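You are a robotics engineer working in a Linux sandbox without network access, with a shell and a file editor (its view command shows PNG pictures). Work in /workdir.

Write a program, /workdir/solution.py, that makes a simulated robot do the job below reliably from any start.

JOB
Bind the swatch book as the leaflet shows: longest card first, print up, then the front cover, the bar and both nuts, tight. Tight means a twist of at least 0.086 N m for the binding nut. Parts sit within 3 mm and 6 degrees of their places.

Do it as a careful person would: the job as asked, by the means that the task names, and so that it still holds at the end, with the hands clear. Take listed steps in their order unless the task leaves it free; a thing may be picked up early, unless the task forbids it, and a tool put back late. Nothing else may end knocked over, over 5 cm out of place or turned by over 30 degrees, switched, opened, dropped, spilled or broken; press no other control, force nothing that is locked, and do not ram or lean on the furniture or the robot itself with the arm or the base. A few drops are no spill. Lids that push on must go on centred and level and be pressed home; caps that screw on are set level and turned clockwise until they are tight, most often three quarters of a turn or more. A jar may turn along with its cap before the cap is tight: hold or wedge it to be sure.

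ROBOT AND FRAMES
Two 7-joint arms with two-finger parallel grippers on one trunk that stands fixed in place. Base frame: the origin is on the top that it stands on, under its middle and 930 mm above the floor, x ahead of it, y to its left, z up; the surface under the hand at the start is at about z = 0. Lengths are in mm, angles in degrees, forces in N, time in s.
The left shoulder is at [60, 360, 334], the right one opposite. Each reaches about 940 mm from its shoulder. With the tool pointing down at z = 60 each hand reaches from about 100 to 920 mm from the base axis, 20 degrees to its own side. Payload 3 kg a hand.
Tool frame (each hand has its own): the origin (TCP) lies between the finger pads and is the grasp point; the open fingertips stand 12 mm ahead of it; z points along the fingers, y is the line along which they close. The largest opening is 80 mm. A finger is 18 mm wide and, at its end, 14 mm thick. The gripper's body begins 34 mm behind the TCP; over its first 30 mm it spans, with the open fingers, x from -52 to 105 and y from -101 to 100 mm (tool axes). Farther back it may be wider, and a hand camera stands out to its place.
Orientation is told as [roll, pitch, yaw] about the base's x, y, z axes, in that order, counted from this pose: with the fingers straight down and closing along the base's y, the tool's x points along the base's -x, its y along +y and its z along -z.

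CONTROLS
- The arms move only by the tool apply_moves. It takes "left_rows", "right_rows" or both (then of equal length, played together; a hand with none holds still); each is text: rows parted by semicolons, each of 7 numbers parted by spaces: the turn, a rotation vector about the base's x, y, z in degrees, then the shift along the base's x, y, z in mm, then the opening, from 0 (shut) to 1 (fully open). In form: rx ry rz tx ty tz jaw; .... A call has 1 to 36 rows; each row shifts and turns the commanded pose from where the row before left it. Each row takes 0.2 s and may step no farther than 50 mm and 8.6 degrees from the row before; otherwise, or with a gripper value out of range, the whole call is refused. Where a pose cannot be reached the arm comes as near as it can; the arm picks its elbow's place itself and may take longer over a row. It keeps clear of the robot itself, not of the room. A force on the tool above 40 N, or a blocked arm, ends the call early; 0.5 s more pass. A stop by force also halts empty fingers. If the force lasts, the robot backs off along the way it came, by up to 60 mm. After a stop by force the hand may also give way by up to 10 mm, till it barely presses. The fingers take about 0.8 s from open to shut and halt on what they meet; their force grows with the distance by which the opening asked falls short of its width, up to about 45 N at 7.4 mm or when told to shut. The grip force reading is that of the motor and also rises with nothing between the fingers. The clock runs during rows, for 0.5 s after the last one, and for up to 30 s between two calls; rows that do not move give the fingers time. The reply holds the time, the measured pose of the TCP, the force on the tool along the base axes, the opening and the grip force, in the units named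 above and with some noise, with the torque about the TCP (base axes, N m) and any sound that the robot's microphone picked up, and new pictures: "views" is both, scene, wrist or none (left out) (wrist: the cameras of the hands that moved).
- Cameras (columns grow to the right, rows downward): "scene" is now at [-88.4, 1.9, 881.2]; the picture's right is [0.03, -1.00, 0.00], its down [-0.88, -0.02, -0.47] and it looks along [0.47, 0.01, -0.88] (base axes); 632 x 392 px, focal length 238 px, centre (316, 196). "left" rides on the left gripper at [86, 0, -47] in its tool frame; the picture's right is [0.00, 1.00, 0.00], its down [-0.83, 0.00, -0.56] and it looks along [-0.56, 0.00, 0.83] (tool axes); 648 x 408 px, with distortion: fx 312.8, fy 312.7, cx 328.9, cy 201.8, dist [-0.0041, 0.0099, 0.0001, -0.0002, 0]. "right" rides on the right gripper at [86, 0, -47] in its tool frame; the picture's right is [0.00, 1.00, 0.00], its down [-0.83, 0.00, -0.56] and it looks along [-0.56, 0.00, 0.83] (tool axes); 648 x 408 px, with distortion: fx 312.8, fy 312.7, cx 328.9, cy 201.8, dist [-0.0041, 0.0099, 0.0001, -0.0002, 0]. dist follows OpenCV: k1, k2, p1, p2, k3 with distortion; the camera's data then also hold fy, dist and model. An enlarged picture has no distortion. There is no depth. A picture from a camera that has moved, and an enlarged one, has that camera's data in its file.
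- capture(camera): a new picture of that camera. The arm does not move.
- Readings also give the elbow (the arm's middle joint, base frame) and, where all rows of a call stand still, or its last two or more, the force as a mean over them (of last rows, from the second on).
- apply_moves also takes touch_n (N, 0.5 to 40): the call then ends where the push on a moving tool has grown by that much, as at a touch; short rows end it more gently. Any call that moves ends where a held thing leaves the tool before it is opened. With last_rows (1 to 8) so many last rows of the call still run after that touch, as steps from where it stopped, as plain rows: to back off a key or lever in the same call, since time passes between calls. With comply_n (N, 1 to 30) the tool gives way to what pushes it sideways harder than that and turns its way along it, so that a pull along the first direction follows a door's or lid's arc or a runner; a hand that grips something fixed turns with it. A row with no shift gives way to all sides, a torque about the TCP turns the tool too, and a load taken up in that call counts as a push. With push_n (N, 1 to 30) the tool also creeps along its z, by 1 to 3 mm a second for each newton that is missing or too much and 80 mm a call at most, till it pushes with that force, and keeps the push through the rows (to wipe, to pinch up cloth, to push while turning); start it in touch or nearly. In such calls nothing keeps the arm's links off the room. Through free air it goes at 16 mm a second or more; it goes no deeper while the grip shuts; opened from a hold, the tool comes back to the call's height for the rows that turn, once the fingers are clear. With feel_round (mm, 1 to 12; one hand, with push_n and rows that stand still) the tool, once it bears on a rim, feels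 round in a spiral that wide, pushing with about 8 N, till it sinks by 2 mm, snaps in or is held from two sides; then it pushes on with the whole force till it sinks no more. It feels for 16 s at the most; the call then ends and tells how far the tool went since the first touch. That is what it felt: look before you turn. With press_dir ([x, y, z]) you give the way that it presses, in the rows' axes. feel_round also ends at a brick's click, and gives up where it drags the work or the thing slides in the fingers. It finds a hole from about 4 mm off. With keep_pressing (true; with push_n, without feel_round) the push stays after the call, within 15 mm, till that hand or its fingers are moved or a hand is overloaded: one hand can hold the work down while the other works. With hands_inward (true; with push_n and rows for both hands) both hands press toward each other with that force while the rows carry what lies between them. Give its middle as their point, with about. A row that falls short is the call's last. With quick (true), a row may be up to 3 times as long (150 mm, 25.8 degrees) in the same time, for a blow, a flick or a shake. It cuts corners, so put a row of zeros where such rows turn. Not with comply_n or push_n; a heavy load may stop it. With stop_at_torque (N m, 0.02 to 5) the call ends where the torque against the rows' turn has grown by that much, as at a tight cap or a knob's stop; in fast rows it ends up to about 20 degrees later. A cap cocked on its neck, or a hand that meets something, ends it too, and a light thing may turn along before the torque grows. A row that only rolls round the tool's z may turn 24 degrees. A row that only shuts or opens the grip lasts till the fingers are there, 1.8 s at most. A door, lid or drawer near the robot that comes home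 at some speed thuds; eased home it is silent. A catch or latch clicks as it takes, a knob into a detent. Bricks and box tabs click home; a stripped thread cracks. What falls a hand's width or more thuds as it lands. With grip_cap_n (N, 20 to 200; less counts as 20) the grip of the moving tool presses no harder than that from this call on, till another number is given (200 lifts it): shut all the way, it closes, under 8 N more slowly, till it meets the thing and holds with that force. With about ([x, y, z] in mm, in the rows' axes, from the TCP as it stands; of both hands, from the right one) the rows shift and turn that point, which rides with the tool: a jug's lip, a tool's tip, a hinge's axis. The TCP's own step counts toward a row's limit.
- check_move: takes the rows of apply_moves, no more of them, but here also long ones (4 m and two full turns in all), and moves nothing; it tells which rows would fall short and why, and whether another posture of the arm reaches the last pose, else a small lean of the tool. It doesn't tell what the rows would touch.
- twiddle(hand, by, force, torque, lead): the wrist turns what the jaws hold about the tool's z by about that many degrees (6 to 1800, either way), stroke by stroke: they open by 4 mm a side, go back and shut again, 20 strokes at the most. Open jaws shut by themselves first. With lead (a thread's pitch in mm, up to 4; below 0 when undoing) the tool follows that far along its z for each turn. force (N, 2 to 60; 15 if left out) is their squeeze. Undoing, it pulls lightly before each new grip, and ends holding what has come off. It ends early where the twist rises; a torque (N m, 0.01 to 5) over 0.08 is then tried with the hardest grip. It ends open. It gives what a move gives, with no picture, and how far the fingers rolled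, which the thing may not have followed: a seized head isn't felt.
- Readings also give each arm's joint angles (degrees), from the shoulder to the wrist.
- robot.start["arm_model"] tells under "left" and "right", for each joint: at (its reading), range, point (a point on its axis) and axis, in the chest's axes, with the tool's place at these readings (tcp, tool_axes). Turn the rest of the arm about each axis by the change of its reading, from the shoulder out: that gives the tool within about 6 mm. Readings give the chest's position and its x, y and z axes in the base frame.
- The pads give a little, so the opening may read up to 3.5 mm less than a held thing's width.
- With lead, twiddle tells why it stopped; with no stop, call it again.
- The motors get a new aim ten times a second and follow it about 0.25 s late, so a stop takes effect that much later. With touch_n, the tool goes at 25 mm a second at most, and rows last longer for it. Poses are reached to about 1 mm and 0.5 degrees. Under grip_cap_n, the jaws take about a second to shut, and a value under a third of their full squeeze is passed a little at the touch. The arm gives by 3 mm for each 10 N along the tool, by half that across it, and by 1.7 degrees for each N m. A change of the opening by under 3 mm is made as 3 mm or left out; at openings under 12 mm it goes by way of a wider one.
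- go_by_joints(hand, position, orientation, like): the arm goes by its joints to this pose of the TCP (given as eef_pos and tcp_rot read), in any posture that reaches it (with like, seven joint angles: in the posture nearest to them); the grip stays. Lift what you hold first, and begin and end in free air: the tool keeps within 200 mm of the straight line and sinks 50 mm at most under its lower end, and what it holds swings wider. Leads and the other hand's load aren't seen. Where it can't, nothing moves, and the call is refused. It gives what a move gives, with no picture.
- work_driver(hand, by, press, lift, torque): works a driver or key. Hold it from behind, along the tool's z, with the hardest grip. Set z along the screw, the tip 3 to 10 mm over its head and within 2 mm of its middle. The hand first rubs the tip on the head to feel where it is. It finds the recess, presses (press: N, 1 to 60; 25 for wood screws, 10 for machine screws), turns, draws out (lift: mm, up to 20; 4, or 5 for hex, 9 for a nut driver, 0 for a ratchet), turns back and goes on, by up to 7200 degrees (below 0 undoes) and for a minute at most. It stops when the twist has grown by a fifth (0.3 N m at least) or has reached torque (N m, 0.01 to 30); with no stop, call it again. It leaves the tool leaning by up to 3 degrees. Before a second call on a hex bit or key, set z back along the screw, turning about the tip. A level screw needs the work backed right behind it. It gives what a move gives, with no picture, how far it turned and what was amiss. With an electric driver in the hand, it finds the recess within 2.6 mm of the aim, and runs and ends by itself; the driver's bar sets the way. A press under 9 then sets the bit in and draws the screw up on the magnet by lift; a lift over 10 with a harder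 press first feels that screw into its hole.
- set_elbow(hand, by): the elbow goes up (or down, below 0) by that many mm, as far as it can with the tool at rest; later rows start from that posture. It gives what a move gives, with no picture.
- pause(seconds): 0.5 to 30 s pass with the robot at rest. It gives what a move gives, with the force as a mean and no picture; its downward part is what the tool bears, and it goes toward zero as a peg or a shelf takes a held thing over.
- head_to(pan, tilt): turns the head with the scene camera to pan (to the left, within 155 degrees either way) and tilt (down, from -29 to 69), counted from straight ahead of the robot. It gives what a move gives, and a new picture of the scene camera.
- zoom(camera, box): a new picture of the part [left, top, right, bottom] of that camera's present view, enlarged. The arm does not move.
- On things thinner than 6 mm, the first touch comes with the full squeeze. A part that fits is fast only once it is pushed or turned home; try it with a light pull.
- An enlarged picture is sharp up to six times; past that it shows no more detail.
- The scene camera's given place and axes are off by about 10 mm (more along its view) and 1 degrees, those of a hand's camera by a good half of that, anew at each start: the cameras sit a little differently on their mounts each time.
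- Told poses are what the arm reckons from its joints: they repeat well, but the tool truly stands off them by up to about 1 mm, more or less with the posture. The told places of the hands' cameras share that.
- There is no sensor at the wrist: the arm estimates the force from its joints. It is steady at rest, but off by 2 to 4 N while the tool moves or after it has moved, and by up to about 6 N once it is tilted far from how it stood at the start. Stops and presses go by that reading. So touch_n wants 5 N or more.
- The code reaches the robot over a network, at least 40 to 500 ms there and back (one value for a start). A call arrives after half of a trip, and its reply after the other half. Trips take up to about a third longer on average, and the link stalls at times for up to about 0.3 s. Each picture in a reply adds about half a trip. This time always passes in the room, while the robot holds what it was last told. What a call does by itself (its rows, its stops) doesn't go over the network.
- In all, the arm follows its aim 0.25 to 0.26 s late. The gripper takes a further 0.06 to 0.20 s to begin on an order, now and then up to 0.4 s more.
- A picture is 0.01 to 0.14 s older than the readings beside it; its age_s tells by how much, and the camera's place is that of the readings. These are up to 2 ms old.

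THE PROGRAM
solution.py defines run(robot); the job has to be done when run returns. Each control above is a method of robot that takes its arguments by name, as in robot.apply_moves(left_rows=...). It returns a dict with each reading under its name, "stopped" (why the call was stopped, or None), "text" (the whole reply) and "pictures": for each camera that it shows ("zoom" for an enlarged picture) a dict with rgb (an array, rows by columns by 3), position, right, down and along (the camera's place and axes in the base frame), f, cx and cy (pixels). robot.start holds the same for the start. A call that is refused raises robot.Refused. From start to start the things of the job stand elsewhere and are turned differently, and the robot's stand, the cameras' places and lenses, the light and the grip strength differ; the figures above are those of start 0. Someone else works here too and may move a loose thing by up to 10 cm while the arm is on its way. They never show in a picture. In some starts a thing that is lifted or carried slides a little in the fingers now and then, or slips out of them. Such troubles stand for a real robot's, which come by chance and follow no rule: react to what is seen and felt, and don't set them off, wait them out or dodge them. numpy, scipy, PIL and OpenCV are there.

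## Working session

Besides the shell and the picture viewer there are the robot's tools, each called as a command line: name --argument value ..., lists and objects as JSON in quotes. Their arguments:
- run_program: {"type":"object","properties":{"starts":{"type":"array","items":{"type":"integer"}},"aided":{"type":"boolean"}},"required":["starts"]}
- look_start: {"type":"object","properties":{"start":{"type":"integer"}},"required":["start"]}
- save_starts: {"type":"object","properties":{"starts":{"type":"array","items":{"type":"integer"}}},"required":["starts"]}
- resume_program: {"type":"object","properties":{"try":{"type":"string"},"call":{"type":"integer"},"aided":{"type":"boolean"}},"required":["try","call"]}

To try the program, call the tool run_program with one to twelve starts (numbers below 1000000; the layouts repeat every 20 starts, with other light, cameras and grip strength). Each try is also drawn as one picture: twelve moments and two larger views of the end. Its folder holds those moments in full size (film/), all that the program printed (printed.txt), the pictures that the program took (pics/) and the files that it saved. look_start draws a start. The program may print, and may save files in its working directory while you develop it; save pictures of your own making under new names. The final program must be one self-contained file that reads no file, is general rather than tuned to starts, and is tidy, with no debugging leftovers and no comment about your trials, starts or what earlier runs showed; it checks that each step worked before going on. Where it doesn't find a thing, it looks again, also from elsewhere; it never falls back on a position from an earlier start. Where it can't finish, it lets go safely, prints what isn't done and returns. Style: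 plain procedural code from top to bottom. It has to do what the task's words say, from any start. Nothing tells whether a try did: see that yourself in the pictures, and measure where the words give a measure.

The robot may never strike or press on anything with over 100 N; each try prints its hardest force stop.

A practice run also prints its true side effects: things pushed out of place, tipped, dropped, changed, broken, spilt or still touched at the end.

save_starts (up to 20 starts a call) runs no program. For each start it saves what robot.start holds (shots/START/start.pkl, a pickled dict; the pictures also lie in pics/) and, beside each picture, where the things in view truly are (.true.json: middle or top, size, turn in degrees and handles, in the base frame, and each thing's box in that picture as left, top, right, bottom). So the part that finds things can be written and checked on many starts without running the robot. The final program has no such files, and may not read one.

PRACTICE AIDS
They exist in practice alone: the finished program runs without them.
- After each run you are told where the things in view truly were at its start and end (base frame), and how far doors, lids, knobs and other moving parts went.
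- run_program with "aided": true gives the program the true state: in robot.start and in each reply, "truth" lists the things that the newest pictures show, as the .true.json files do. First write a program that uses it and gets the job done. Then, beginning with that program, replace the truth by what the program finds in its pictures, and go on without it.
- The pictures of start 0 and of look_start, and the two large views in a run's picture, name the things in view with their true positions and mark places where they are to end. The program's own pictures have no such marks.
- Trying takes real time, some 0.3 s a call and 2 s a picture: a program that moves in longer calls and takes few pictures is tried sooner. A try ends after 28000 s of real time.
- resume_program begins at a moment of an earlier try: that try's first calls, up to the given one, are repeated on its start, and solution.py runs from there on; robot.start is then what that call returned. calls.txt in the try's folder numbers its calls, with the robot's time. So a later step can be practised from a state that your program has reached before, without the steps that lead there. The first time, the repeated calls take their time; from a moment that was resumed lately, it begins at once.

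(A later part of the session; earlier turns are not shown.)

run_program --starts '[228,229,230,231,232,233,234,235,236,237,238,239]'

```text
start 228: the program ran to its end; ended at 864 s after 318 calls; force stops 0; side effects: none; picture: runs/051_start228/film.png
truly, at the start (base frame, mm): back cover middle [325.0, 5.0, 34.0], turned -90.0 degrees; red sample card middle [435.0, -107.0, 21.0], turned -90.0 degrees; blue sample card middle [310.0, 195.0, 21.0], turned -90.0 degrees; green sample card middle [305.0, -185.0, 21.0], turned -90.0 degrees; white sample card middle [450.0, 117.0, 21.0], turned -90.0 degrees; purple sample card middle [295.0, 117.0, 21.0], turned -90.0 degrees; orange sample card middle [460.0, -185.0, 21.0], turned -90.0 degrees; yellow sample card middle [465.0, 195.0, 21.0], turned -90.0 degrees; front cover middle [280.0, -107.0, 21.0], turned -90.0 degrees; binding bar middle [450.0, 5.0, 15.0], turned 0.0 degrees; binding nut middle [505.0, 33.0, 17.0], turned -90.0 degrees; binding nut middle [493.0, -42.0, 17.0], turned -105.0 degrees; sponge middle [510.0, -310.0, 16.0]; outsize tag pack middle [390.0, -300.0, 18.0], turned 174.0 degrees; job card middle [670.0, -320.0, 0.0], its own corners [[708.0, -384.0, 0.0], [708.0, -256.0, 0.0], [632.0, -256.0, 0.0], [632.0, -384.0, 0.0]], 100% lying open; swatch book leaflet middle [670.0, 0.0, 133.0], turned -90.0 degrees
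truly, at the end (base frame, mm): back cover middle [325.0, 5.0, 34.0], turned -90.0 degrees; red sample card middle [330.0, 5.0, 16.0], turned -90.0 degrees; blue sample card middle [335.0, 5.0, 19.0], turned -90.0 degrees; green sample card middle [340.0, 5.0, 22.0], turned -90.0 degrees; white sample card middle [345.0, 5.0, 25.0], turned -90.0 degrees; purple sample card middle [350.0, 5.0, 28.0], turned -90.0 degrees; orange sample card middle [355.0, 5.0, 31.0], turned -90.0 degrees; yellow sample card middle [360.0, 5.0, 34.0], turned -90.0 degrees; front cover middle [365.0, 5.0, 37.0], turned -90.0 degrees; binding bar middle [372.0, 5.0, 43.0], turned 90.0 degrees; binding nut middle [348.0, 5.0, 53.0], turned -111.0 degrees; binding nut middle [396.0, 5.0, 53.0], turned -127.0 degrees; beige work board middle [375.0, 5.0, 10.0], turned -90.0 degrees; printed sheet middle [555.0, 539.0, 118.0], its own corners [[750.0, 345.0, 118.0], [659.0, 793.0, 118.0], [360.0, 732.0, 118.0], [451.0, 284.0, 118.0]], 100% lying open; printed sheet middle [555.0, 535.0, 118.0], its own corners [[748.0, 340.0, 118.0], [661.0, 789.0, 118.0], [362.0, 731.0, 118.0], [449.0, 282.0, 118.0]], 100% lying open; printed sheet middle [555.0, 532.0, 117.0], its own corners [[750.0, 338.0, 117.0], [659.0, 786.0, 117.0], [360.0, 726.0, 117.0], [451.0, 278.0, 117.0]], 100% lying open
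The book is bound and both nuts are tight.

start 229: the program ran to its end; ended at 701 s after 249 calls; force stops 0; side effects: none; picture: runs/051_start229/film.png
truly, at the start (base frame, mm): back cover middle [275.0, 55.0, 34.0], turned -90.0 degrees; red sample card middle [385.0, -57.0, 21.0], turned -90.0 degrees; blue sample card middle [260.0, 245.0, 21.0], turned -90.0 degrees; green sample card middle [255.0, -135.0, 21.0], turned -90.0 degrees; white sample card middle [400.0, 167.0, 21.0], turned -90.0 degrees; purple sample card middle [245.0, 167.0, 21.0], turned -90.0 degrees; orange sample card middle [410.0, -135.0, 21.0], turned -90.0 degrees; yellow sample card middle [415.0, 245.0, 21.0], turned -90.0 degrees; front cover middle [230.0, -57.0, 21.0], turned -90.0 degrees; binding bar middle [400.0, 55.0, 15.0], turned 0.0 degrees; binding nut middle [455.0, 83.0, 17.0], turned -90.0 degrees; binding nut middle [471.0, 15.0, 17.0], turned -77.0 degrees; job card middle [620.0, -270.0, 0.0], its own corners [[658.0, -333.0, 0.0], [658.0, -206.0, 0.0], [582.0, -206.0, 0.0], [582.0, -333.0, 0.0]], 100% lying open; sponge middle [460.0, -260.0, 16.0]; swatch book leaflet middle [617.0, 56.0, 133.0], turned -93.0 degrees; ink pad middle [570.0, -430.0, 8.0], turned 90.0 degrees
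truly, at the end (base frame, mm): back cover middle [275.0, 55.0, 34.0], turned -90.0 degrees; red sample card middle [280.0, 55.0, 16.0], turned -90.0 degrees; blue sample card middle [285.0, 55.0, 19.0], turned -89.0 degrees; green sample card middle [290.0, 55.0, 22.0], turned -89.0 degrees; white sample card middle [295.0, 56.0, 25.0], turned -90.0 degrees; purple sample card middle [300.0, 55.0, 28.0], turned -90.0 degrees; orange sample card middle [305.0, 55.0, 31.0], turned -90.0 degrees; yellow sample card middle [310.0, 55.0, 34.0], turned -90.0 degrees; front cover middle [315.0, 56.0, 37.0], turned -90.0 degrees; binding bar middle [322.0, 55.0, 43.0], turned 90.0 degrees; binding nut middle [298.0, 55.0, 53.0], turned -118.0 degrees; binding nut middle [346.0, 56.0, 53.0], turned -102.0 degrees; beige work board middle [325.0, 55.0, 10.0], turned -90.0 degrees; printed sheet middle [505.0, 589.0, 118.0], its own corners [[700.0, 395.0, 118.0], [609.0, 843.0, 118.0], [310.0, 782.0, 118.0], [401.0, 335.0, 118.0]], 100% lying open; printed sheet middle [505.0, 586.0, 118.0], its own corners [[698.0, 391.0, 118.0], [611.0, 839.0, 118.0], [311.0, 781.0, 118.0], [399.0, 332.0, 118.0]], 100% lying open; printed sheet middle [505.0, 582.0, 117.0], its own corners [[700.0, 388.0, 117.0], [609.0, 836.0, 117.0], [310.0, 776.0, 117.0], [401.0, 328.0, 117.0]], 100% lying open
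The book is bound and both nuts are tight.

start 230: the program ran to its end; ended at 806 s after 273 calls; force stops 0; side effects: none; picture: runs/051_start230/film.png
truly, at the start (base frame, mm): back cover middle [325.0, 5.0, 34.0], turned -90.0 degrees; red sample card middle [435.0, -107.0, 21.0], turned -90.0 degrees; blue sample card middle [310.0, 195.0, 21.0], turned -90.0 degrees; green sample card middle [305.0, -185.0, 21.0], turned -90.0 degrees; white sample card middle [450.0, 117.0, 21.0], turned -90.0 degrees; purple sample card middle [295.0, 117.0, 21.0], turned -90.0 degrees; orange sample card middle [460.0, -185.0, 21.0], turned -90.0 degrees; yellow sample card middle [465.0, 195.0, 21.0], turned -90.0 degrees; front cover middle [280.0, -107.0, 21.0], turned -90.0 degrees; binding bar middle [450.0, 5.0, 15.0], turned 0.0 degrees; binding nut middle [505.0, 33.0, 17.0], turned -90.0 degrees; binding nut middle [505.0, -23.0, 17.0], turned -90.0 degrees; sponge middle [510.0, -310.0, 16.0]; job card middle [670.0, -320.0, 0.0], its own corners [[708.0, -384.0, 0.0], [708.0, -256.0, 0.0], [632.0, -256.0, 0.0], [632.0, -384.0, 0.0]], 100% lying open; swatch book leaflet middle [680.0, 17.0, 133.0], turned -88.0 degrees; outsize tag pack middle [390.0, -300.0, 18.0], turned 174.0 degrees
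truly, at the end (base frame, mm): back cover middle [325.0, 5.0, 34.0], turned -90.0 degrees; red sample card middle [331.0, 4.0, 16.0], turned -90.0 degrees; blue sample card middle [335.0, 5.0, 19.0], turned -90.0 degrees; green sample card middle [341.0, 5.0, 22.0], turned -90.0 degrees; white sample card middle [345.0, 4.0, 25.0], turned -90.0 degrees; purple sample card middle [351.0, 5.0, 28.0], turned -90.0 degrees; orange sample card middle [355.0, 4.0, 31.0], turned -90.0 degrees; yellow sample card middle [361.0, 5.0, 34.0], turned -90.0 degrees; front cover middle [365.0, 5.0, 37.0], turned -90.0 degrees; binding bar middle [372.0, 4.0, 43.0], turned 90.0 degrees; binding nut middle [396.0, 5.0, 53.0], turned -104.0 degrees; binding nut middle [348.0, 5.0, 53.0], turned -107.0 degrees; beige work board middle [375.0, 5.0, 10.0], turned -90.0 degrees; printed sheet middle [555.0, 539.0, 118.0], its own corners [[750.0, 345.0, 118.0], [659.0, 793.0, 118.0], [360.0, 732.0, 118.0], [451.0, 284.0, 118.0]], 100% lying open; printed sheet middle [555.0, 535.0, 118.0], its own corners [[748.0, 340.0, 118.0], [661.0, 789.0, 118.0], [362.0, 731.0, 118.0], [449.0, 282.0, 118.0]], 100% lying open; printed sheet middle [555.0, 532.0, 117.0], its own corners [[750.0, 338.0, 117.0], [659.0, 786.0, 117.0], [360.0, 726.0, 117.0], [451.0, 278.0, 117.0]], 100% lying open
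The book is bound and both nuts are tight.

start 231: the program ran to its end; ended at 331 s after 190 calls; force stops 0; side effects: none; picture: runs/051_start231/film.png
truly, at the start (base frame, mm): back cover middle [325.0, -95.0, 34.0], turned -90.0 degrees; red sample card middle [435.0, -207.0, 21.0], turned -90.0 degrees; blue sample card middle [310.0, 95.0, 21.0], turned -90.0 degrees; green sample card middle [305.0, -285.0, 21.0], turned -90.0 degrees; white sample card middle [450.0, 17.0, 21.0], turned -90.0 degrees; purple sample card middle [295.0, 17.0, 21.0], turned -90.0 degrees; orange sample card middle [460.0, -285.0, 21.0], turned -90.0 degrees; yellow sample card middle [465.0, 95.0, 21.0], turned -90.0 degrees; front cover middle [280.0, -207.0, 21.0], turned -90.0 degrees; binding bar middle [450.0, -95.0, 15.0], turned 0.0 degrees; binding nut middle [495.0, -80.0, 17.0], turned -157.0 degrees; binding nut middle [491.0, -125.0, 17.0], turned -15.0 degrees; printed sheet middle [555.0, 409.0, 113.0], its own corners [[751.0, 216.0, 113.0], [658.0, 664.0, 113.0], [359.0, 602.0, 113.0], [452.0, 155.0, 113.0]], 100% lying open; printed sheet middle [555.0, 413.0, 114.0], its own corners [[749.0, 218.0, 114.0], [660.0, 666.0, 114.0], [361.0, 607.0, 114.0], [450.0, 159.0, 114.0]], 100% lying open; swatch book leaflet middle [676.0, -87.0, 133.0], turned -91.0 degrees; printed sheet middle [555.0, 416.0, 115.0], its own corners [[750.0, 222.0, 115.0], [659.0, 670.0, 114.0], [360.0, 610.0, 114.0], [451.0, 162.0, 114.0]], 100% lying open
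truly, at the end (base frame, mm): back cover middle [324.0, -96.0, 34.0], turned -90.0 degrees; red sample card middle [329.0, -96.0, 16.0], turned -90.0 degrees; blue sample card middle [334.0, -96.0, 19.0], turned -90.0 degrees; green sample card middle [339.0, -96.0, 22.0], turned -90.0 degrees; white sample card middle [343.0, -96.0, 25.0], turned -90.0 degrees; purple sample card middle [349.0, -96.0, 28.0], turned -90.0 degrees; orange sample card middle [354.0, -96.0, 31.0], turned -90.0 degrees; yellow sample card middle [359.0, -96.0, 34.0], turned -90.0 degrees; front cover middle [364.0, -96.0, 37.0], turned -90.0 degrees; binding bar middle [371.0, -96.0, 42.0], turned 90.0 degrees; binding nut middle [494.0, -81.0, 17.0], turned -157.0 degrees; binding nut middle [452.0, -70.0, 17.0], turned -14.0 degrees; beige work board middle [374.0, -96.0, 10.0], turned -90.0 degrees; swatch book leaflet middle [676.0, -87.0, 133.0], turned -91.0 degrees; printed sheet middle [555.0, 439.0, 118.0], its own corners [[750.0, 245.0, 118.0], [659.0, 693.0, 118.0], [360.0, 632.0, 118.0], [451.0, 185.0, 118.0]], 100% lying open; printed sheet middle [555.0, 436.0, 118.0], its own corners [[748.0, 241.0, 118.0], [661.0, 689.0, 118.0], [361.0, 631.0, 118.0], [449.0, 182.0, 118.0]], 100% lying open
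Not done: outer nut, inner nut

start 232: the program ran to its end; ended at 747 s after 251 calls; force stops 0; side effects: none; picture: runs/051_start232/film.png
truly, at the start (base frame, mm): back cover middle [325.0, -95.0, 34.0], turned -90.0 degrees; red sample card middle [435.0, -207.0, 21.0], turned -90.0 degrees; blue sample card middle [310.0, 95.0, 21.0], turned -90.0 degrees; green sample card middle [305.0, -285.0, 21.0], turned -90.0 degrees; white sample card middle [450.0, 17.0, 21.0], turned -90.0 degrees; purple sample card middle [295.0, 17.0, 21.0], turned -90.0 degrees; orange sample card middle [460.0, -285.0, 21.0], turned -90.0 degrees; yellow sample card middle [465.0, 95.0, 21.0], turned -90.0 degrees; front cover middle [280.0, -207.0, 21.0], turned -90.0 degrees; binding bar middle [450.0, -95.0, 15.0], turned 0.0 degrees; binding nut middle [505.0, -123.0, 17.0], turned -90.0 degrees; sponge middle [510.0, -410.0, 16.0]; outsize tag pack middle [390.0, -400.0, 18.0], turned 174.0 degrees; job card middle [670.0, -420.0, 0.0], its own corners [[708.0, -483.0, 0.0], [708.0, -356.0, 0.0], [632.0, -356.0, 0.0], [632.0, -483.0, 0.0]], 100% lying open; rubber stamp middle [280.0, -390.0, 39.0], turned -90.0 degrees; swatch book leaflet middle [680.0, -124.0, 133.0], turned -93.0 degrees
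truly, at the end (base frame, mm): back cover middle [325.0, -95.0, 34.0], turned -90.0 degrees; red sample card middle [331.0, -94.0, 16.0], turned -90.0 degrees; blue sample card middle [336.0, -94.0, 19.0], turned -90.0 degrees; green sample card middle [341.0, -94.0, 22.0], turned -90.0 degrees; white sample card middle [345.0, -94.0, 25.0], turned -90.0 degrees; purple sample card middle [350.0, -94.0, 28.0], turned -90.0 degrees; orange sample card middle [355.0, -94.0, 31.0], turned -90.0 degrees; yellow sample card middle [361.0, -94.0, 34.0], turned -90.0 degrees; front cover middle [365.0, -94.0, 37.0], turned -90.0 degrees; binding bar middle [372.0, -94.0, 43.0], turned 90.0 degrees; binding nut middle [396.0, -94.0, 53.0], turned -115.0 degrees; binding nut middle [348.0, -95.0, 53.0], turned -110.0 degrees; beige work board middle [375.0, -95.0, 10.0], turned -90.0 degrees; printed sheet middle [555.0, 439.0, 118.0], its own corners [[750.0, 245.0, 118.0], [659.0, 693.0, 118.0], [360.0, 632.0, 118.0], [451.0, 185.0, 118.0]], 100% lying open; printed sheet middle [555.0, 436.0, 118.0], its own corners [[748.0, 241.0, 118.0], [661.0, 689.0, 118.0], [361.0, 631.0, 118.0], [449.0, 182.0, 118.0]], 100% lying open; printed sheet middle [555.0, 432.0, 117.0], its own corners [[750.0, 238.0, 117.0], [659.0, 686.0, 117.0], [360.0, 626.0, 117.0], [451.0, 178.0, 117.0]], 100% lying open
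The book is bound and both nuts are tight.

start 233: the program ran to its end; ended at 579 s after 316 calls; force stops 0; side effects: none; picture: runs/051_start233/film.png
truly, at the start (base frame, mm): back cover middle [325.0, 5.0, 34.0], turned -90.0 degrees; red sample card middle [435.0, -107.0, 21.0], turned -90.0 degrees; blue sample card middle [310.0, 195.0, 21.0], turned -90.0 degrees; green sample card middle [305.0, -185.0, 21.0], turned -90.0 degrees; white sample card middle [450.0, 117.0, 21.0], turned -90.0 degrees; purple sample card middle [295.0, 117.0, 21.0], turned -90.0 degrees; orange sample card middle [460.0, -185.0, 21.0], turned -90.0 degrees; yellow sample card middle [465.0, 195.0, 21.0], turned -90.0 degrees; front cover middle [280.0, -107.0, 21.0], turned -90.0 degrees; binding bar middle [450.0, 5.0, 15.0], turned 0.0 degrees; binding nut middle [505.0, 33.0, 17.0], turned -90.0 degrees; binding nut middle [494.0, -35.0, 17.0], turned 170.0 degrees; swatch book leaflet middle [684.0, 8.0, 133.0], turned -91.0 degrees; sponge middle [510.0, -310.0, 16.0]; outsize tag pack middle [390.0, -300.0, 18.0], turned 174.0 degrees; printed sheet middle [555.0, 509.0, 113.0], its own corners [[750.0, 316.0, 113.0], [658.0, 764.0, 113.0], [359.0, 702.0, 113.0], [452.0, 255.0, 113.0]], 100% lying open
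truly, at the end (base frame, mm): back cover middle [325.0, 5.0, 34.0], turned -90.0 degrees; red sample card middle [330.0, 6.0, 16.0], turned -91.0 degrees; blue sample card middle [334.0, 6.0, 19.0], turned -91.0 degrees; green sample card middle [339.0, 6.0, 22.0], turned -91.0 degrees; white sample card middle [344.0, 6.0, 25.0], turned -91.0 degrees; purple sample card middle [349.0, 6.0, 28.0], turned -91.0 degrees; orange sample card middle [355.0, 5.0, 31.0], turned -90.0 degrees; yellow sample card middle [360.0, 5.0, 34.0], turned -90.0 degrees; front cover middle [365.0, 5.0, 37.0], turned -90.0 degrees; binding bar middle [372.0, 5.0, 42.0], turned 90.0 degrees; binding nut middle [505.0, 33.0, 17.0], turned -90.0 degrees; binding nut middle [513.0, -82.0, 17.0], turned 170.0 degrees; swatch book leaflet middle [684.0, 8.0, 133.0], turned -91.0 degrees; printed sheet middle [555.0, 539.0, 118.0], its own corners [[750.0, 345.0, 118.0], [659.0, 793.0, 118.0], [360.0, 732.0, 118.0], [451.0, 285.0, 118.0]], 100% lying open; printed sheet middle [555.0, 536.0, 118.0], its own corners [[748.0, 341.0, 118.0], [661.0, 789.0, 118.0], [361.0, 731.0, 118.0], [449.0, 282.0, 118.0]], 100% lying open; printed sheet middle [555.0, 532.0, 117.0], its own corners [[750.0, 338.0, 117.0], [659.0, 786.0, 117.0], [360.0, 726.0, 117.0], [451.0, 278.0, 117.0]], 100% lying open
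Not done: outer nut, inner nut

start 234: the program ran to its end; ended at 724 s after 249 calls; force stops 0; side effects: none; picture: runs/051_start234/film.png
truly, at the start (base frame, mm): back cover middle [325.0, 5.0, 34.0], turned -90.0 degrees; red sample card middle [435.0, -107.0, 21.0], turned -90.0 degrees; blue sample card middle [310.0, 195.0, 21.0], turned -90.0 degrees; green sample card middle [305.0, -185.0, 21.0], turned -90.0 degrees; white sample card middle [450.0, 117.0, 21.0], turned -90.0 degrees; purple sample card middle [295.0, 117.0, 21.0], turned -90.0 degrees; orange sample card middle [460.0, -185.0, 21.0], turned -90.0 degrees; yellow sample card middle [465.0, 195.0, 21.0], turned -90.0 degrees; front cover middle [280.0, -107.0, 21.0], turned -90.0 degrees; binding bar middle [450.0, 5.0, 15.0], turned 0.0 degrees; binding nut middle [514.0, 41.0, 17.0], turned 73.0 degrees; binding nut middle [508.0, -3.0, 17.0], turned -96.0 degrees; printed sheet middle [555.0, 509.0, 113.0], its own corners [[750.0, 316.0, 113.0], [658.0, 764.0, 113.0], [359.0, 702.0, 113.0], [452.0, 255.0, 113.0]], 100% lying open; printed sheet middle [555.0, 513.0, 114.0], its own corners [[749.0, 318.0, 114.0], [660.0, 766.0, 114.0], [361.0, 707.0, 114.0], [450.0, 259.0, 114.0]], 100% lying open; printed sheet middle [555.0, 516.0, 115.0], its own corners [[750.0, 322.0, 115.0], [659.0, 770.0, 114.0], [360.0, 710.0, 114.0], [451.0, 262.0, 114.0]], 100% lying open; printed sheet middle [555.0, 519.0, 115.0], its own corners [[748.0, 324.0, 115.0], [661.0, 773.0, 115.0], [361.0, 714.0, 115.0], [449.0, 266.0, 115.0]], 100% lying open
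truly, at the end (base frame, mm): back cover middle [325.0, 5.0, 34.0], turned -90.0 degrees; red sample card middle [330.0, 5.0, 16.0], turned -90.0 degrees; blue sample card middle [335.0, 5.0, 19.0], turned -90.0 degrees; green sample card middle [340.0, 5.0, 22.0], turned -90.0 degrees; white sample card middle [345.0, 6.0, 25.0], turned -90.0 degrees; purple sample card middle [350.0, 5.0, 28.0], turned -89.0 degrees; orange sample card middle [355.0, 5.0, 31.0], turned -89.0 degrees; yellow sample card middle [360.0, 5.0, 34.0], turned -89.0 degrees; front cover middle [365.0, 5.0, 37.0], turned -90.0 degrees; binding bar middle [372.0, 5.0, 43.0], turned 91.0 degrees; binding nut middle [348.0, 5.0, 53.0], turned 49.0 degrees; binding nut middle [396.0, 5.0, 53.0], turned -111.0 degrees; beige work board middle [375.0, 5.0, 10.0], turned -90.0 degrees; printed sheet middle [555.0, 539.0, 118.0], its own corners [[750.0, 345.0, 118.0], [659.0, 793.0, 118.0], [360.0, 732.0, 118.0], [451.0, 285.0, 118.0]], 100% lying open; printed sheet middle [555.0, 536.0, 118.0], its own corners [[748.0, 341.0, 118.0], [661.0, 789.0, 118.0], [361.0, 731.0, 118.0], [449.0, 282.0, 118.0]], 100% lying open; printed sheet middle [555.0, 532.0, 117.0], its own corners [[750.0, 338.0, 117.0], [659.0, 786.0, 117.0], [360.0, 726.0, 117.0], [451.0, 278.0, 117.0]], 100% lying open
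The book is bound and both nuts are tight.

start 235: the program ran to its end; ended at 826 s after 280 calls; force stops 0; side effects: none; picture: runs/051_start235/film.png
truly, at the start (base frame, mm): back cover middle [325.0, -95.0, 34.0], turned -90.0 degrees; red sample card middle [435.0, -207.0, 21.0], turned -90.0 degrees; blue sample card middle [310.0, 95.0, 21.0], turned -90.0 degrees; green sample card middle [305.0, -285.0, 21.0], turned -90.0 degrees; white sample card middle [450.0, 17.0, 21.0], turned -90.0 degrees; purple sample card middle [295.0, 17.0, 21.0], turned -90.0 degrees; orange sample card middle [460.0, -285.0, 21.0], turned -90.0 degrees; yellow sample card middle [465.0, 95.0, 21.0], turned -90.0 degrees; front cover middle [280.0, -207.0, 21.0], turned -90.0 degrees; binding bar middle [447.0, -107.0, 15.0], turned 175.0 degrees; binding nut middle [490.0, -60.0, 17.0], turned -13.0 degrees; binding nut middle [505.0, -123.0, 17.0], turned -90.0 degrees; swatch book leaflet middle [675.0, -95.0, 133.0], turned -91.0 degrees; outsize tag pack middle [390.0, -400.0, 18.0], turned 174.0 degrees; sponge middle [510.0, -410.0, 16.0]; rubber stamp middle [280.0, -390.0, 39.0], turned -90.0 degrees
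truly, at the end (base frame, mm): back cover middle [325.0, -95.0, 34.0], turned -90.0 degrees; red sample card middle [331.0, -95.0, 16.0], turned -90.0 degrees; blue sample card middle [335.0, -95.0, 19.0], turned -90.0 degrees; green sample card middle [340.0, -95.0, 22.0], turned -90.0 degrees; white sample card middle [345.0, -95.0, 25.0], turned -90.0 degrees; purple sample card middle [351.0, -95.0, 28.0], turned -90.0 degrees; orange sample card middle [355.0, -95.0, 31.0], turned -90.0 degrees; yellow sample card middle [361.0, -95.0, 34.0], turned -89.0 degrees; front cover middle [366.0, -95.0, 37.0], turned -90.0 degrees; binding bar middle [373.0, -94.0, 43.0], turned -89.0 degrees; binding nut middle [396.0, -95.0, 53.0], turned -30.0 degrees; binding nut middle [348.0, -95.0, 53.0], turned -109.0 degrees; beige work board middle [375.0, -95.0, 10.0], turned -90.0 degrees; printed sheet middle [555.0, 439.0, 118.0], its own corners [[750.0, 245.0, 118.0], [659.0, 693.0, 118.0], [360.0, 632.0, 118.0], [451.0, 184.0, 118.0]], 100% lying open; printed sheet middle [555.0, 435.0, 118.0], its own corners [[748.0, 240.0, 118.0], [661.0, 689.0, 118.0], [362.0, 631.0, 118.0], [449.0, 182.0, 118.0]], 100% lying open; printed sheet middle [555.0, 432.0, 117.0], its own corners [[750.0, 238.0, 117.0], [659.0, 686.0, 117.0], [360.0, 626.0, 117.0], [451.0, 178.0, 117.0]], 100% lying open
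The book is bound and both nuts are tight.

start 236: the program ran to its end; ended at 988 s after 277 calls; force stops 0; side effects: none; picture: runs/051_start236/film.png
truly, at the start (base frame, mm): back cover middle [325.0, -45.0, 34.0], turned -90.0 degrees; red sample card middle [435.0, -157.0, 21.0], turned -90.0 degrees; blue sample card middle [310.0, 145.0, 21.0], turned -90.0 degrees; green sample card middle [305.0, -235.0, 21.0], turned -90.0 degrees; white sample card middle [450.0, 67.0, 21.0], turned -90.0 degrees; purple sample card middle [295.0, 67.0, 21.0], turned -90.0 degrees; orange sample card middle [460.0, -235.0, 21.0], turned -90.0 degrees; yellow sample card middle [465.0, 145.0, 21.0], turned -90.0 degrees; front cover middle [280.0, -157.0, 21.0], turned -90.0 degrees; binding bar middle [450.0, -45.0, 15.0], turned 0.0 degrees; sponge middle [510.0, -360.0, 16.0]; job card middle [670.0, -370.0, 0.0], its own corners [[708.0, -434.0, 0.0], [708.0, -306.0, 0.0], [632.0, -306.0, 0.0], [632.0, -434.0, 0.0]], 100% lying open; ink pad middle [620.0, -530.0, 8.0], turned 90.0 degrees; swatch book leaflet middle [671.0, -56.0, 133.0], turned -90.0 degrees; outsize tag pack middle [390.0, -350.0, 18.0], turned 174.0 degrees; printed sheet middle [555.0, 459.0, 113.0], its own corners [[751.0, 266.0, 113.0], [658.0, 714.0, 113.0], [359.0, 652.0, 113.0], [452.0, 204.0, 113.0]], 100% lying open
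truly, at the end (base frame, mm): back cover middle [323.0, -46.0, 34.0], turned -90.0 degrees; red sample card middle [328.0, -45.0, 16.0], turned -90.0 degrees; blue sample card middle [333.0, -45.0, 19.0], turned -90.0 degrees; green sample card middle [338.0, -45.0, 22.0], turned -90.0 degrees; white sample card middle [343.0, -45.0, 25.0], turned -90.0 degrees; purple sample card middle [348.0, -45.0, 28.0], turned -91.0 degrees; orange sample card middle [353.0, -46.0, 31.0], turned -89.0 degrees; yellow sample card middle [358.0, -46.0, 34.0], turned -89.0 degrees; front cover middle [363.0, -46.0, 37.0], turned -89.0 degrees; binding bar middle [369.0, -46.0, 43.0], turned 90.0 degrees; binding nut middle [346.0, -45.0, 53.0], turned -119.0 degrees; binding nut middle [394.0, -45.0, 53.0], turned 144.0 degrees; beige work board middle [373.0, -46.0, 10.0], turned -90.0 degrees; printed sheet middle [555.0, 489.0, 118.0], its own corners [[750.0, 295.0, 118.0], [659.0, 743.0, 118.0], [360.0, 682.0, 118.0], [451.0, 234.0, 118.0]], 100% lying open; printed sheet middle [555.0, 485.0, 118.0], its own corners [[748.0, 290.0, 118.0], [661.0, 739.0, 118.0], [362.0, 681.0, 118.0], [449.0, 232.0, 118.0]], 100% lying open; printed sheet middle [555.0, 482.0, 117.0], its own corners [[750.0, 288.0, 117.0], [659.0, 736.0, 117.0], [360.0, 676.0, 117.0], [451.0, 228.0, 117.0]], 100% lying open
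The book is bound and both nuts are tight.

start 237: the program ran to its end; ended at 839 s after 300 calls; force stops 0; side effects: none; picture: runs/051_start237/film.png
truly, at the start (base frame, mm): back cover middle [325.0, -45.0, 34.0], turned -90.0 degrees; red sample card middle [435.0, -157.0, 21.0], turned -90.0 degrees; blue sample card middle [310.0, 145.0, 21.0], turned -90.0 degrees; green sample card middle [305.0, -235.0, 21.0], turned -90.0 degrees; white sample card middle [450.0, 67.0, 21.0], turned -90.0 degrees; purple sample card middle [295.0, 67.0, 21.0], turned -90.0 degrees; orange sample card middle [460.0, -235.0, 21.0], turned -90.0 degrees; yellow sample card middle [465.0, 145.0, 21.0], turned -90.0 degrees; front cover middle [280.0, -157.0, 21.0], turned -90.0 degrees; binding bar middle [450.0, -45.0, 15.0], turned 0.0 degrees; binding nut middle [497.0, -35.0, 17.0], turned -24.0 degrees; binding nut middle [505.0, -73.0, 17.0], turned -90.0 degrees; swatch book leaflet middle [668.0, -62.0, 133.0], turned -94.0 degrees; printed sheet middle [555.0, 459.0, 113.0], its own corners [[751.0, 266.0, 113.0], [658.0, 714.0, 113.0], [359.0, 652.0, 113.0], [452.0, 204.0, 113.0]], 100% lying open; sponge middle [510.0, -360.0, 16.0]; printed sheet middle [555.0, 462.0, 114.0], its own corners [[749.0, 268.0, 114.0], [660.0, 716.0, 114.0], [361.0, 657.0, 114.0], [450.0, 209.0, 114.0]], 100% lying open
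truly, at the end (base frame, mm): back cover middle [324.0, -45.0, 34.0], turned -90.0 degrees; red sample card middle [330.0, -45.0, 16.0], turned -90.0 degrees; blue sample card middle [334.0, -45.0, 19.0], turned -90.0 degrees; green sample card middle [340.0, -45.0, 22.0], turned -90.0 degrees; white sample card middle [344.0, -45.0, 25.0], turned -90.0 degrees; purple sample card middle [349.0, -45.0, 28.0], turned -90.0 degrees; orange sample card middle [354.0, -45.0, 31.0], turned -90.0 degrees; yellow sample card middle [359.0, -45.0, 34.0], turned -89.0 degrees; front cover middle [365.0, -45.0, 37.0], turned -89.0 degrees; binding bar middle [372.0, -44.0, 43.0], turned 90.0 degrees; binding nut middle [395.0, -44.0, 53.0], turned -49.0 degrees; binding nut middle [347.0, -45.0, 53.0], turned -118.0 degrees; beige work board middle [374.0, -45.0, 10.0], turned -90.0 degrees; printed sheet middle [555.0, 489.0, 118.0], its own corners [[750.0, 295.0, 118.0], [659.0, 743.0, 118.0], [360.0, 682.0, 118.0], [451.0, 234.0, 118.0]], 100% lying open; printed sheet middle [555.0, 485.0, 118.0], its own corners [[748.0, 290.0, 118.0], [661.0, 739.0, 118.0], [362.0, 681.0, 118.0], [449.0, 232.0, 118.0]], 100% lying open; printed sheet middle [555.0, 482.0, 117.0], its own corners [[750.0, 288.0, 117.0], [659.0, 736.0, 117.0], [360.0, 676.0, 117.0], [451.0, 228.0, 117.0]], 100% lying open
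The book is bound and both nuts are tight.

start 238: the program ran to its end; ended at 772 s after 257 calls; force stops 0; side effects: none; picture: runs/051_start238/film.png
truly, at the start (base frame, mm): back cover middle [325.0, 105.0, 34.0], turned -90.0 degrees; red sample card middle [435.0, -7.0, 21.0], turned -90.0 degrees; blue sample card middle [310.0, 295.0, 21.0], turned -90.0 degrees; green sample card middle [305.0, -85.0, 21.0], turned -90.0 degrees; white sample card middle [450.0, 217.0, 21.0], turned -90.0 degrees; purple sample card middle [295.0, 217.0, 21.0], turned -90.0 degrees; orange sample card middle [460.0, -85.0, 21.0], turned -90.0 degrees; yellow sample card middle [465.0, 295.0, 21.0], turned -90.0 degrees; front cover middle [280.0, -7.0, 21.0], turned -90.0 degrees; binding bar middle [450.0, 105.0, 15.0], turned 0.0 degrees; binding nut middle [505.0, 133.0, 17.0], turned -90.0 degrees; binding nut middle [492.0, 94.0, 17.0], turned -84.0 degrees; printed sheet middle [555.0, 609.0, 113.0], its own corners [[750.0, 416.0, 113.0], [658.0, 864.0, 113.0], [359.0, 802.0, 113.0], [452.0, 355.0, 113.0]], 100% lying open; printed sheet middle [555.0, 613.0, 114.0], its own corners [[749.0, 418.0, 114.0], [660.0, 866.0, 114.0], [361.0, 807.0, 114.0], [450.0, 359.0, 114.0]], 100% lying open; printed sheet middle [555.0, 616.0, 115.0], its own corners [[749.0, 422.0, 115.0], [659.0, 870.0, 114.0], [360.0, 810.0, 114.0], [451.0, 362.0, 114.0]], 100% lying open; printed sheet middle [555.0, 619.0, 115.0], its own corners [[748.0, 424.0, 115.0], [661.0, 873.0, 115.0], [361.0, 814.0, 115.0], [449.0, 366.0, 115.0]], 100% lying open
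truly, at the end (base frame, mm): back cover middle [323.0, 105.0, 34.0], turned -90.0 degrees; red sample card middle [328.0, 105.0, 16.0], turned -89.0 degrees; blue sample card middle [333.0, 105.0, 19.0], turned -89.0 degrees; green sample card middle [338.0, 106.0, 22.0], turned -89.0 degrees; white sample card middle [343.0, 106.0, 25.0], turned -89.0 degrees; purple sample card middle [348.0, 106.0, 28.0], turned -89.0 degrees; orange sample card middle [353.0, 105.0, 31.0], turned -89.0 degrees; yellow sample card middle [358.0, 106.0, 34.0], turned -89.0 degrees; front cover middle [363.0, 106.0, 37.0], turned -89.0 degrees; binding bar middle [370.0, 106.0, 43.0], turned 91.0 degrees; binding nut middle [394.0, 106.0, 53.0], turned -110.0 degrees; binding nut middle [346.0, 106.0, 53.0], turned -113.0 degrees; beige work board middle [373.0, 105.0, 10.0], turned -90.0 degrees; printed sheet middle [555.0, 609.0, 113.0], its own corners [[750.0, 416.0, 113.0], [658.0, 864.0, 113.0], [359.0, 802.0, 113.0], [452.0, 355.0, 113.0]], 100% lying open; printed sheet middle [555.0, 613.0, 114.0], its own corners [[749.0, 418.0, 114.0], [660.0, 866.0, 114.0], [361.0, 807.0, 114.0], [450.0, 359.0, 114.0]], 100% lying open; printed sheet middle [555.0, 616.0, 115.0], its own corners [[749.0, 422.0, 115.0], [659.0, 870.0, 114.0], [360.0, 810.0, 114.0], [451.0, 362.0, 114.0]], 100% lying open
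The book is bound and both nuts are tight.

start 239: the program ran to its end; ended at 744 s after 248 calls; force stops 0; side effects: none; picture: runs/051_start239/film.png
truly, at the start (base frame, mm): back cover middle [325.0, 5.0, 34.0], turned -90.0 degrees; red sample card middle [435.0, -107.0, 21.0], turned -90.0 degrees; blue sample card middle [310.0, 195.0, 21.0], turned -90.0 degrees; green sample card middle [305.0, -185.0, 21.0], turned -90.0 degrees; white sample card middle [450.0, 117.0, 21.0], turned -90.0 degrees; purple sample card middle [295.0, 117.0, 21.0], turned -90.0 degrees; orange sample card middle [460.0, -185.0, 21.0], turned -90.0 degrees; yellow sample card middle [465.0, 195.0, 21.0], turned -90.0 degrees; front cover middle [280.0, -107.0, 21.0], turned -90.0 degrees; binding bar middle [450.0, 5.0, 15.0], turned 0.0 degrees; job card middle [670.0, -320.0, 0.0], its own corners [[708.0, -383.0, 0.0], [708.0, -256.0, 0.0], [632.0, -256.0, 0.0], [632.0, -383.0, 0.0]], 100% lying open; sponge middle [510.0, -310.0, 16.0]; swatch book leaflet middle [676.0, 8.0, 133.0], turned -88.0 degrees; ink pad middle [620.0, -480.0, 8.0], turned 90.0 degrees; outsize tag pack middle [390.0, -300.0, 18.0], turned 174.0 degrees; printed sheet middle [555.0, 509.0, 113.0], its own corners [[750.0, 316.0, 113.0], [658.0, 764.0, 113.0], [359.0, 702.0, 113.0], [452.0, 255.0, 113.0]], 100% lying open
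truly, at the end (base frame, mm): back cover middle [325.0, 5.0, 34.0], turned -90.0 degrees; red sample card middle [329.0, 6.0, 16.0], turned -90.0 degrees; blue sample card middle [334.0, 5.0, 19.0], turned -90.0 degrees; green sample card middle [339.0, 5.0, 22.0], turned -90.0 degrees; white sample card middle [344.0, 5.0, 25.0], turned -90.0 degrees; purple sample card middle [349.0, 5.0, 28.0], turned -90.0 degrees; orange sample card middle [354.0, 5.0, 31.0], turned -90.0 degrees; yellow sample card middle [359.0, 6.0, 34.0], turned -90.0 degrees; front cover middle [364.0, 6.0, 37.0], turned -90.0 degrees; binding bar middle [371.0, 5.0, 43.0], turned 90.0 degrees; binding nut middle [396.0, 6.0, 53.0], turned -150.0 degrees; binding nut middle [348.0, 5.0, 53.0], turned -108.0 degrees; beige work board middle [375.0, 5.0, 10.0], turned -90.0 degrees; printed sheet middle [555.0, 539.0, 118.0], its own corners [[750.0, 345.0, 118.0], [659.0, 793.0, 118.0], [360.0, 732.0, 118.0], [451.0, 285.0, 118.0]], 100% lying open; printed sheet middle [555.0, 536.0, 118.0], its own corners [[748.0, 341.0, 118.0], [661.0, 789.0, 118.0], [361.0, 731.0, 118.0], [449.0, 282.0, 118.0]], 100% lying open; printed sheet middle [555.0, 532.0, 117.0], its own corners [[750.0, 338.0, 117.0], [659.0, 786.0, 117.0], [360.0, 726.0, 117.0], [451.0, 278.0, 117.0]], 100% lying open
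The book is bound and both nuts are tight.
```

```bash
cd /workdir && for s in 231 233; do echo == $s; cat runs/051_start$s/printed.txt; ls runs/051_start$s; ls runs/051_start$s/pics | wc -l; done; tail -50 runs/051_start231/calls.txt | cut -c1-220
```

```text
== 231
Not done: outer nut, inner nut
calls.txt
film
film.png
pics
printed.txt
solution.py
160
== 233
Not done: outer nut, inner nut
calls.txt
film
film.png
pics
printed.txt
solution.py
224
141 256.5 s apply_moves
142 259.4 s apply_moves
143 261.2 s apply_moves
144 262.0 s apply_moves
145 264.7 s apply_moves
146 265.5 s apply_moves
147 267.2 s apply_moves
148 268.0 s apply_moves
149 269.1 s apply_moves
150 269.9 s apply_moves
151 271.1 s apply_moves
152 272.6 s apply_moves
153 273.3 s apply_moves
154 275.4 s apply_moves
155 276.1 s apply_moves
156 279.4 s apply_moves
157 280.2 s apply_moves
158 281.7 s apply_moves
159 284.7 s apply_moves
160 287.0 s apply_moves
161 288.6 s apply_moves
162 290.3 s apply_moves
163 291.1 s apply_moves
164 292.1 s apply_moves
165 292.9 s apply_moves
166 293.9 s apply_moves
167 295.7 s apply_moves
168 296.5 s apply_moves
169 298.0 s apply_moves
170 298.9 s apply_moves
171 302.1 s apply_moves
172 302.9 s apply_moves
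173 304.4 s apply_moves
174 307.2 s apply_moves
175 310.2 s apply_moves
176 311.0 s apply_moves
177 312.4 s apply_moves
178 313.1 s apply_moves
179 314.3 s apply_moves
180 315.1 s apply_moves
181 316.1 s apply_moves
182 317.7 s apply_moves
183 318.5 s apply_moves
184 321.4 s apply_moves
185 322.1 s apply_moves
186 324.4 s apply_moves
187 325.2 s apply_moves
188 328.6 s apply_moves
189 329.4 s apply_moves
190 331.1 s apply_moves
```

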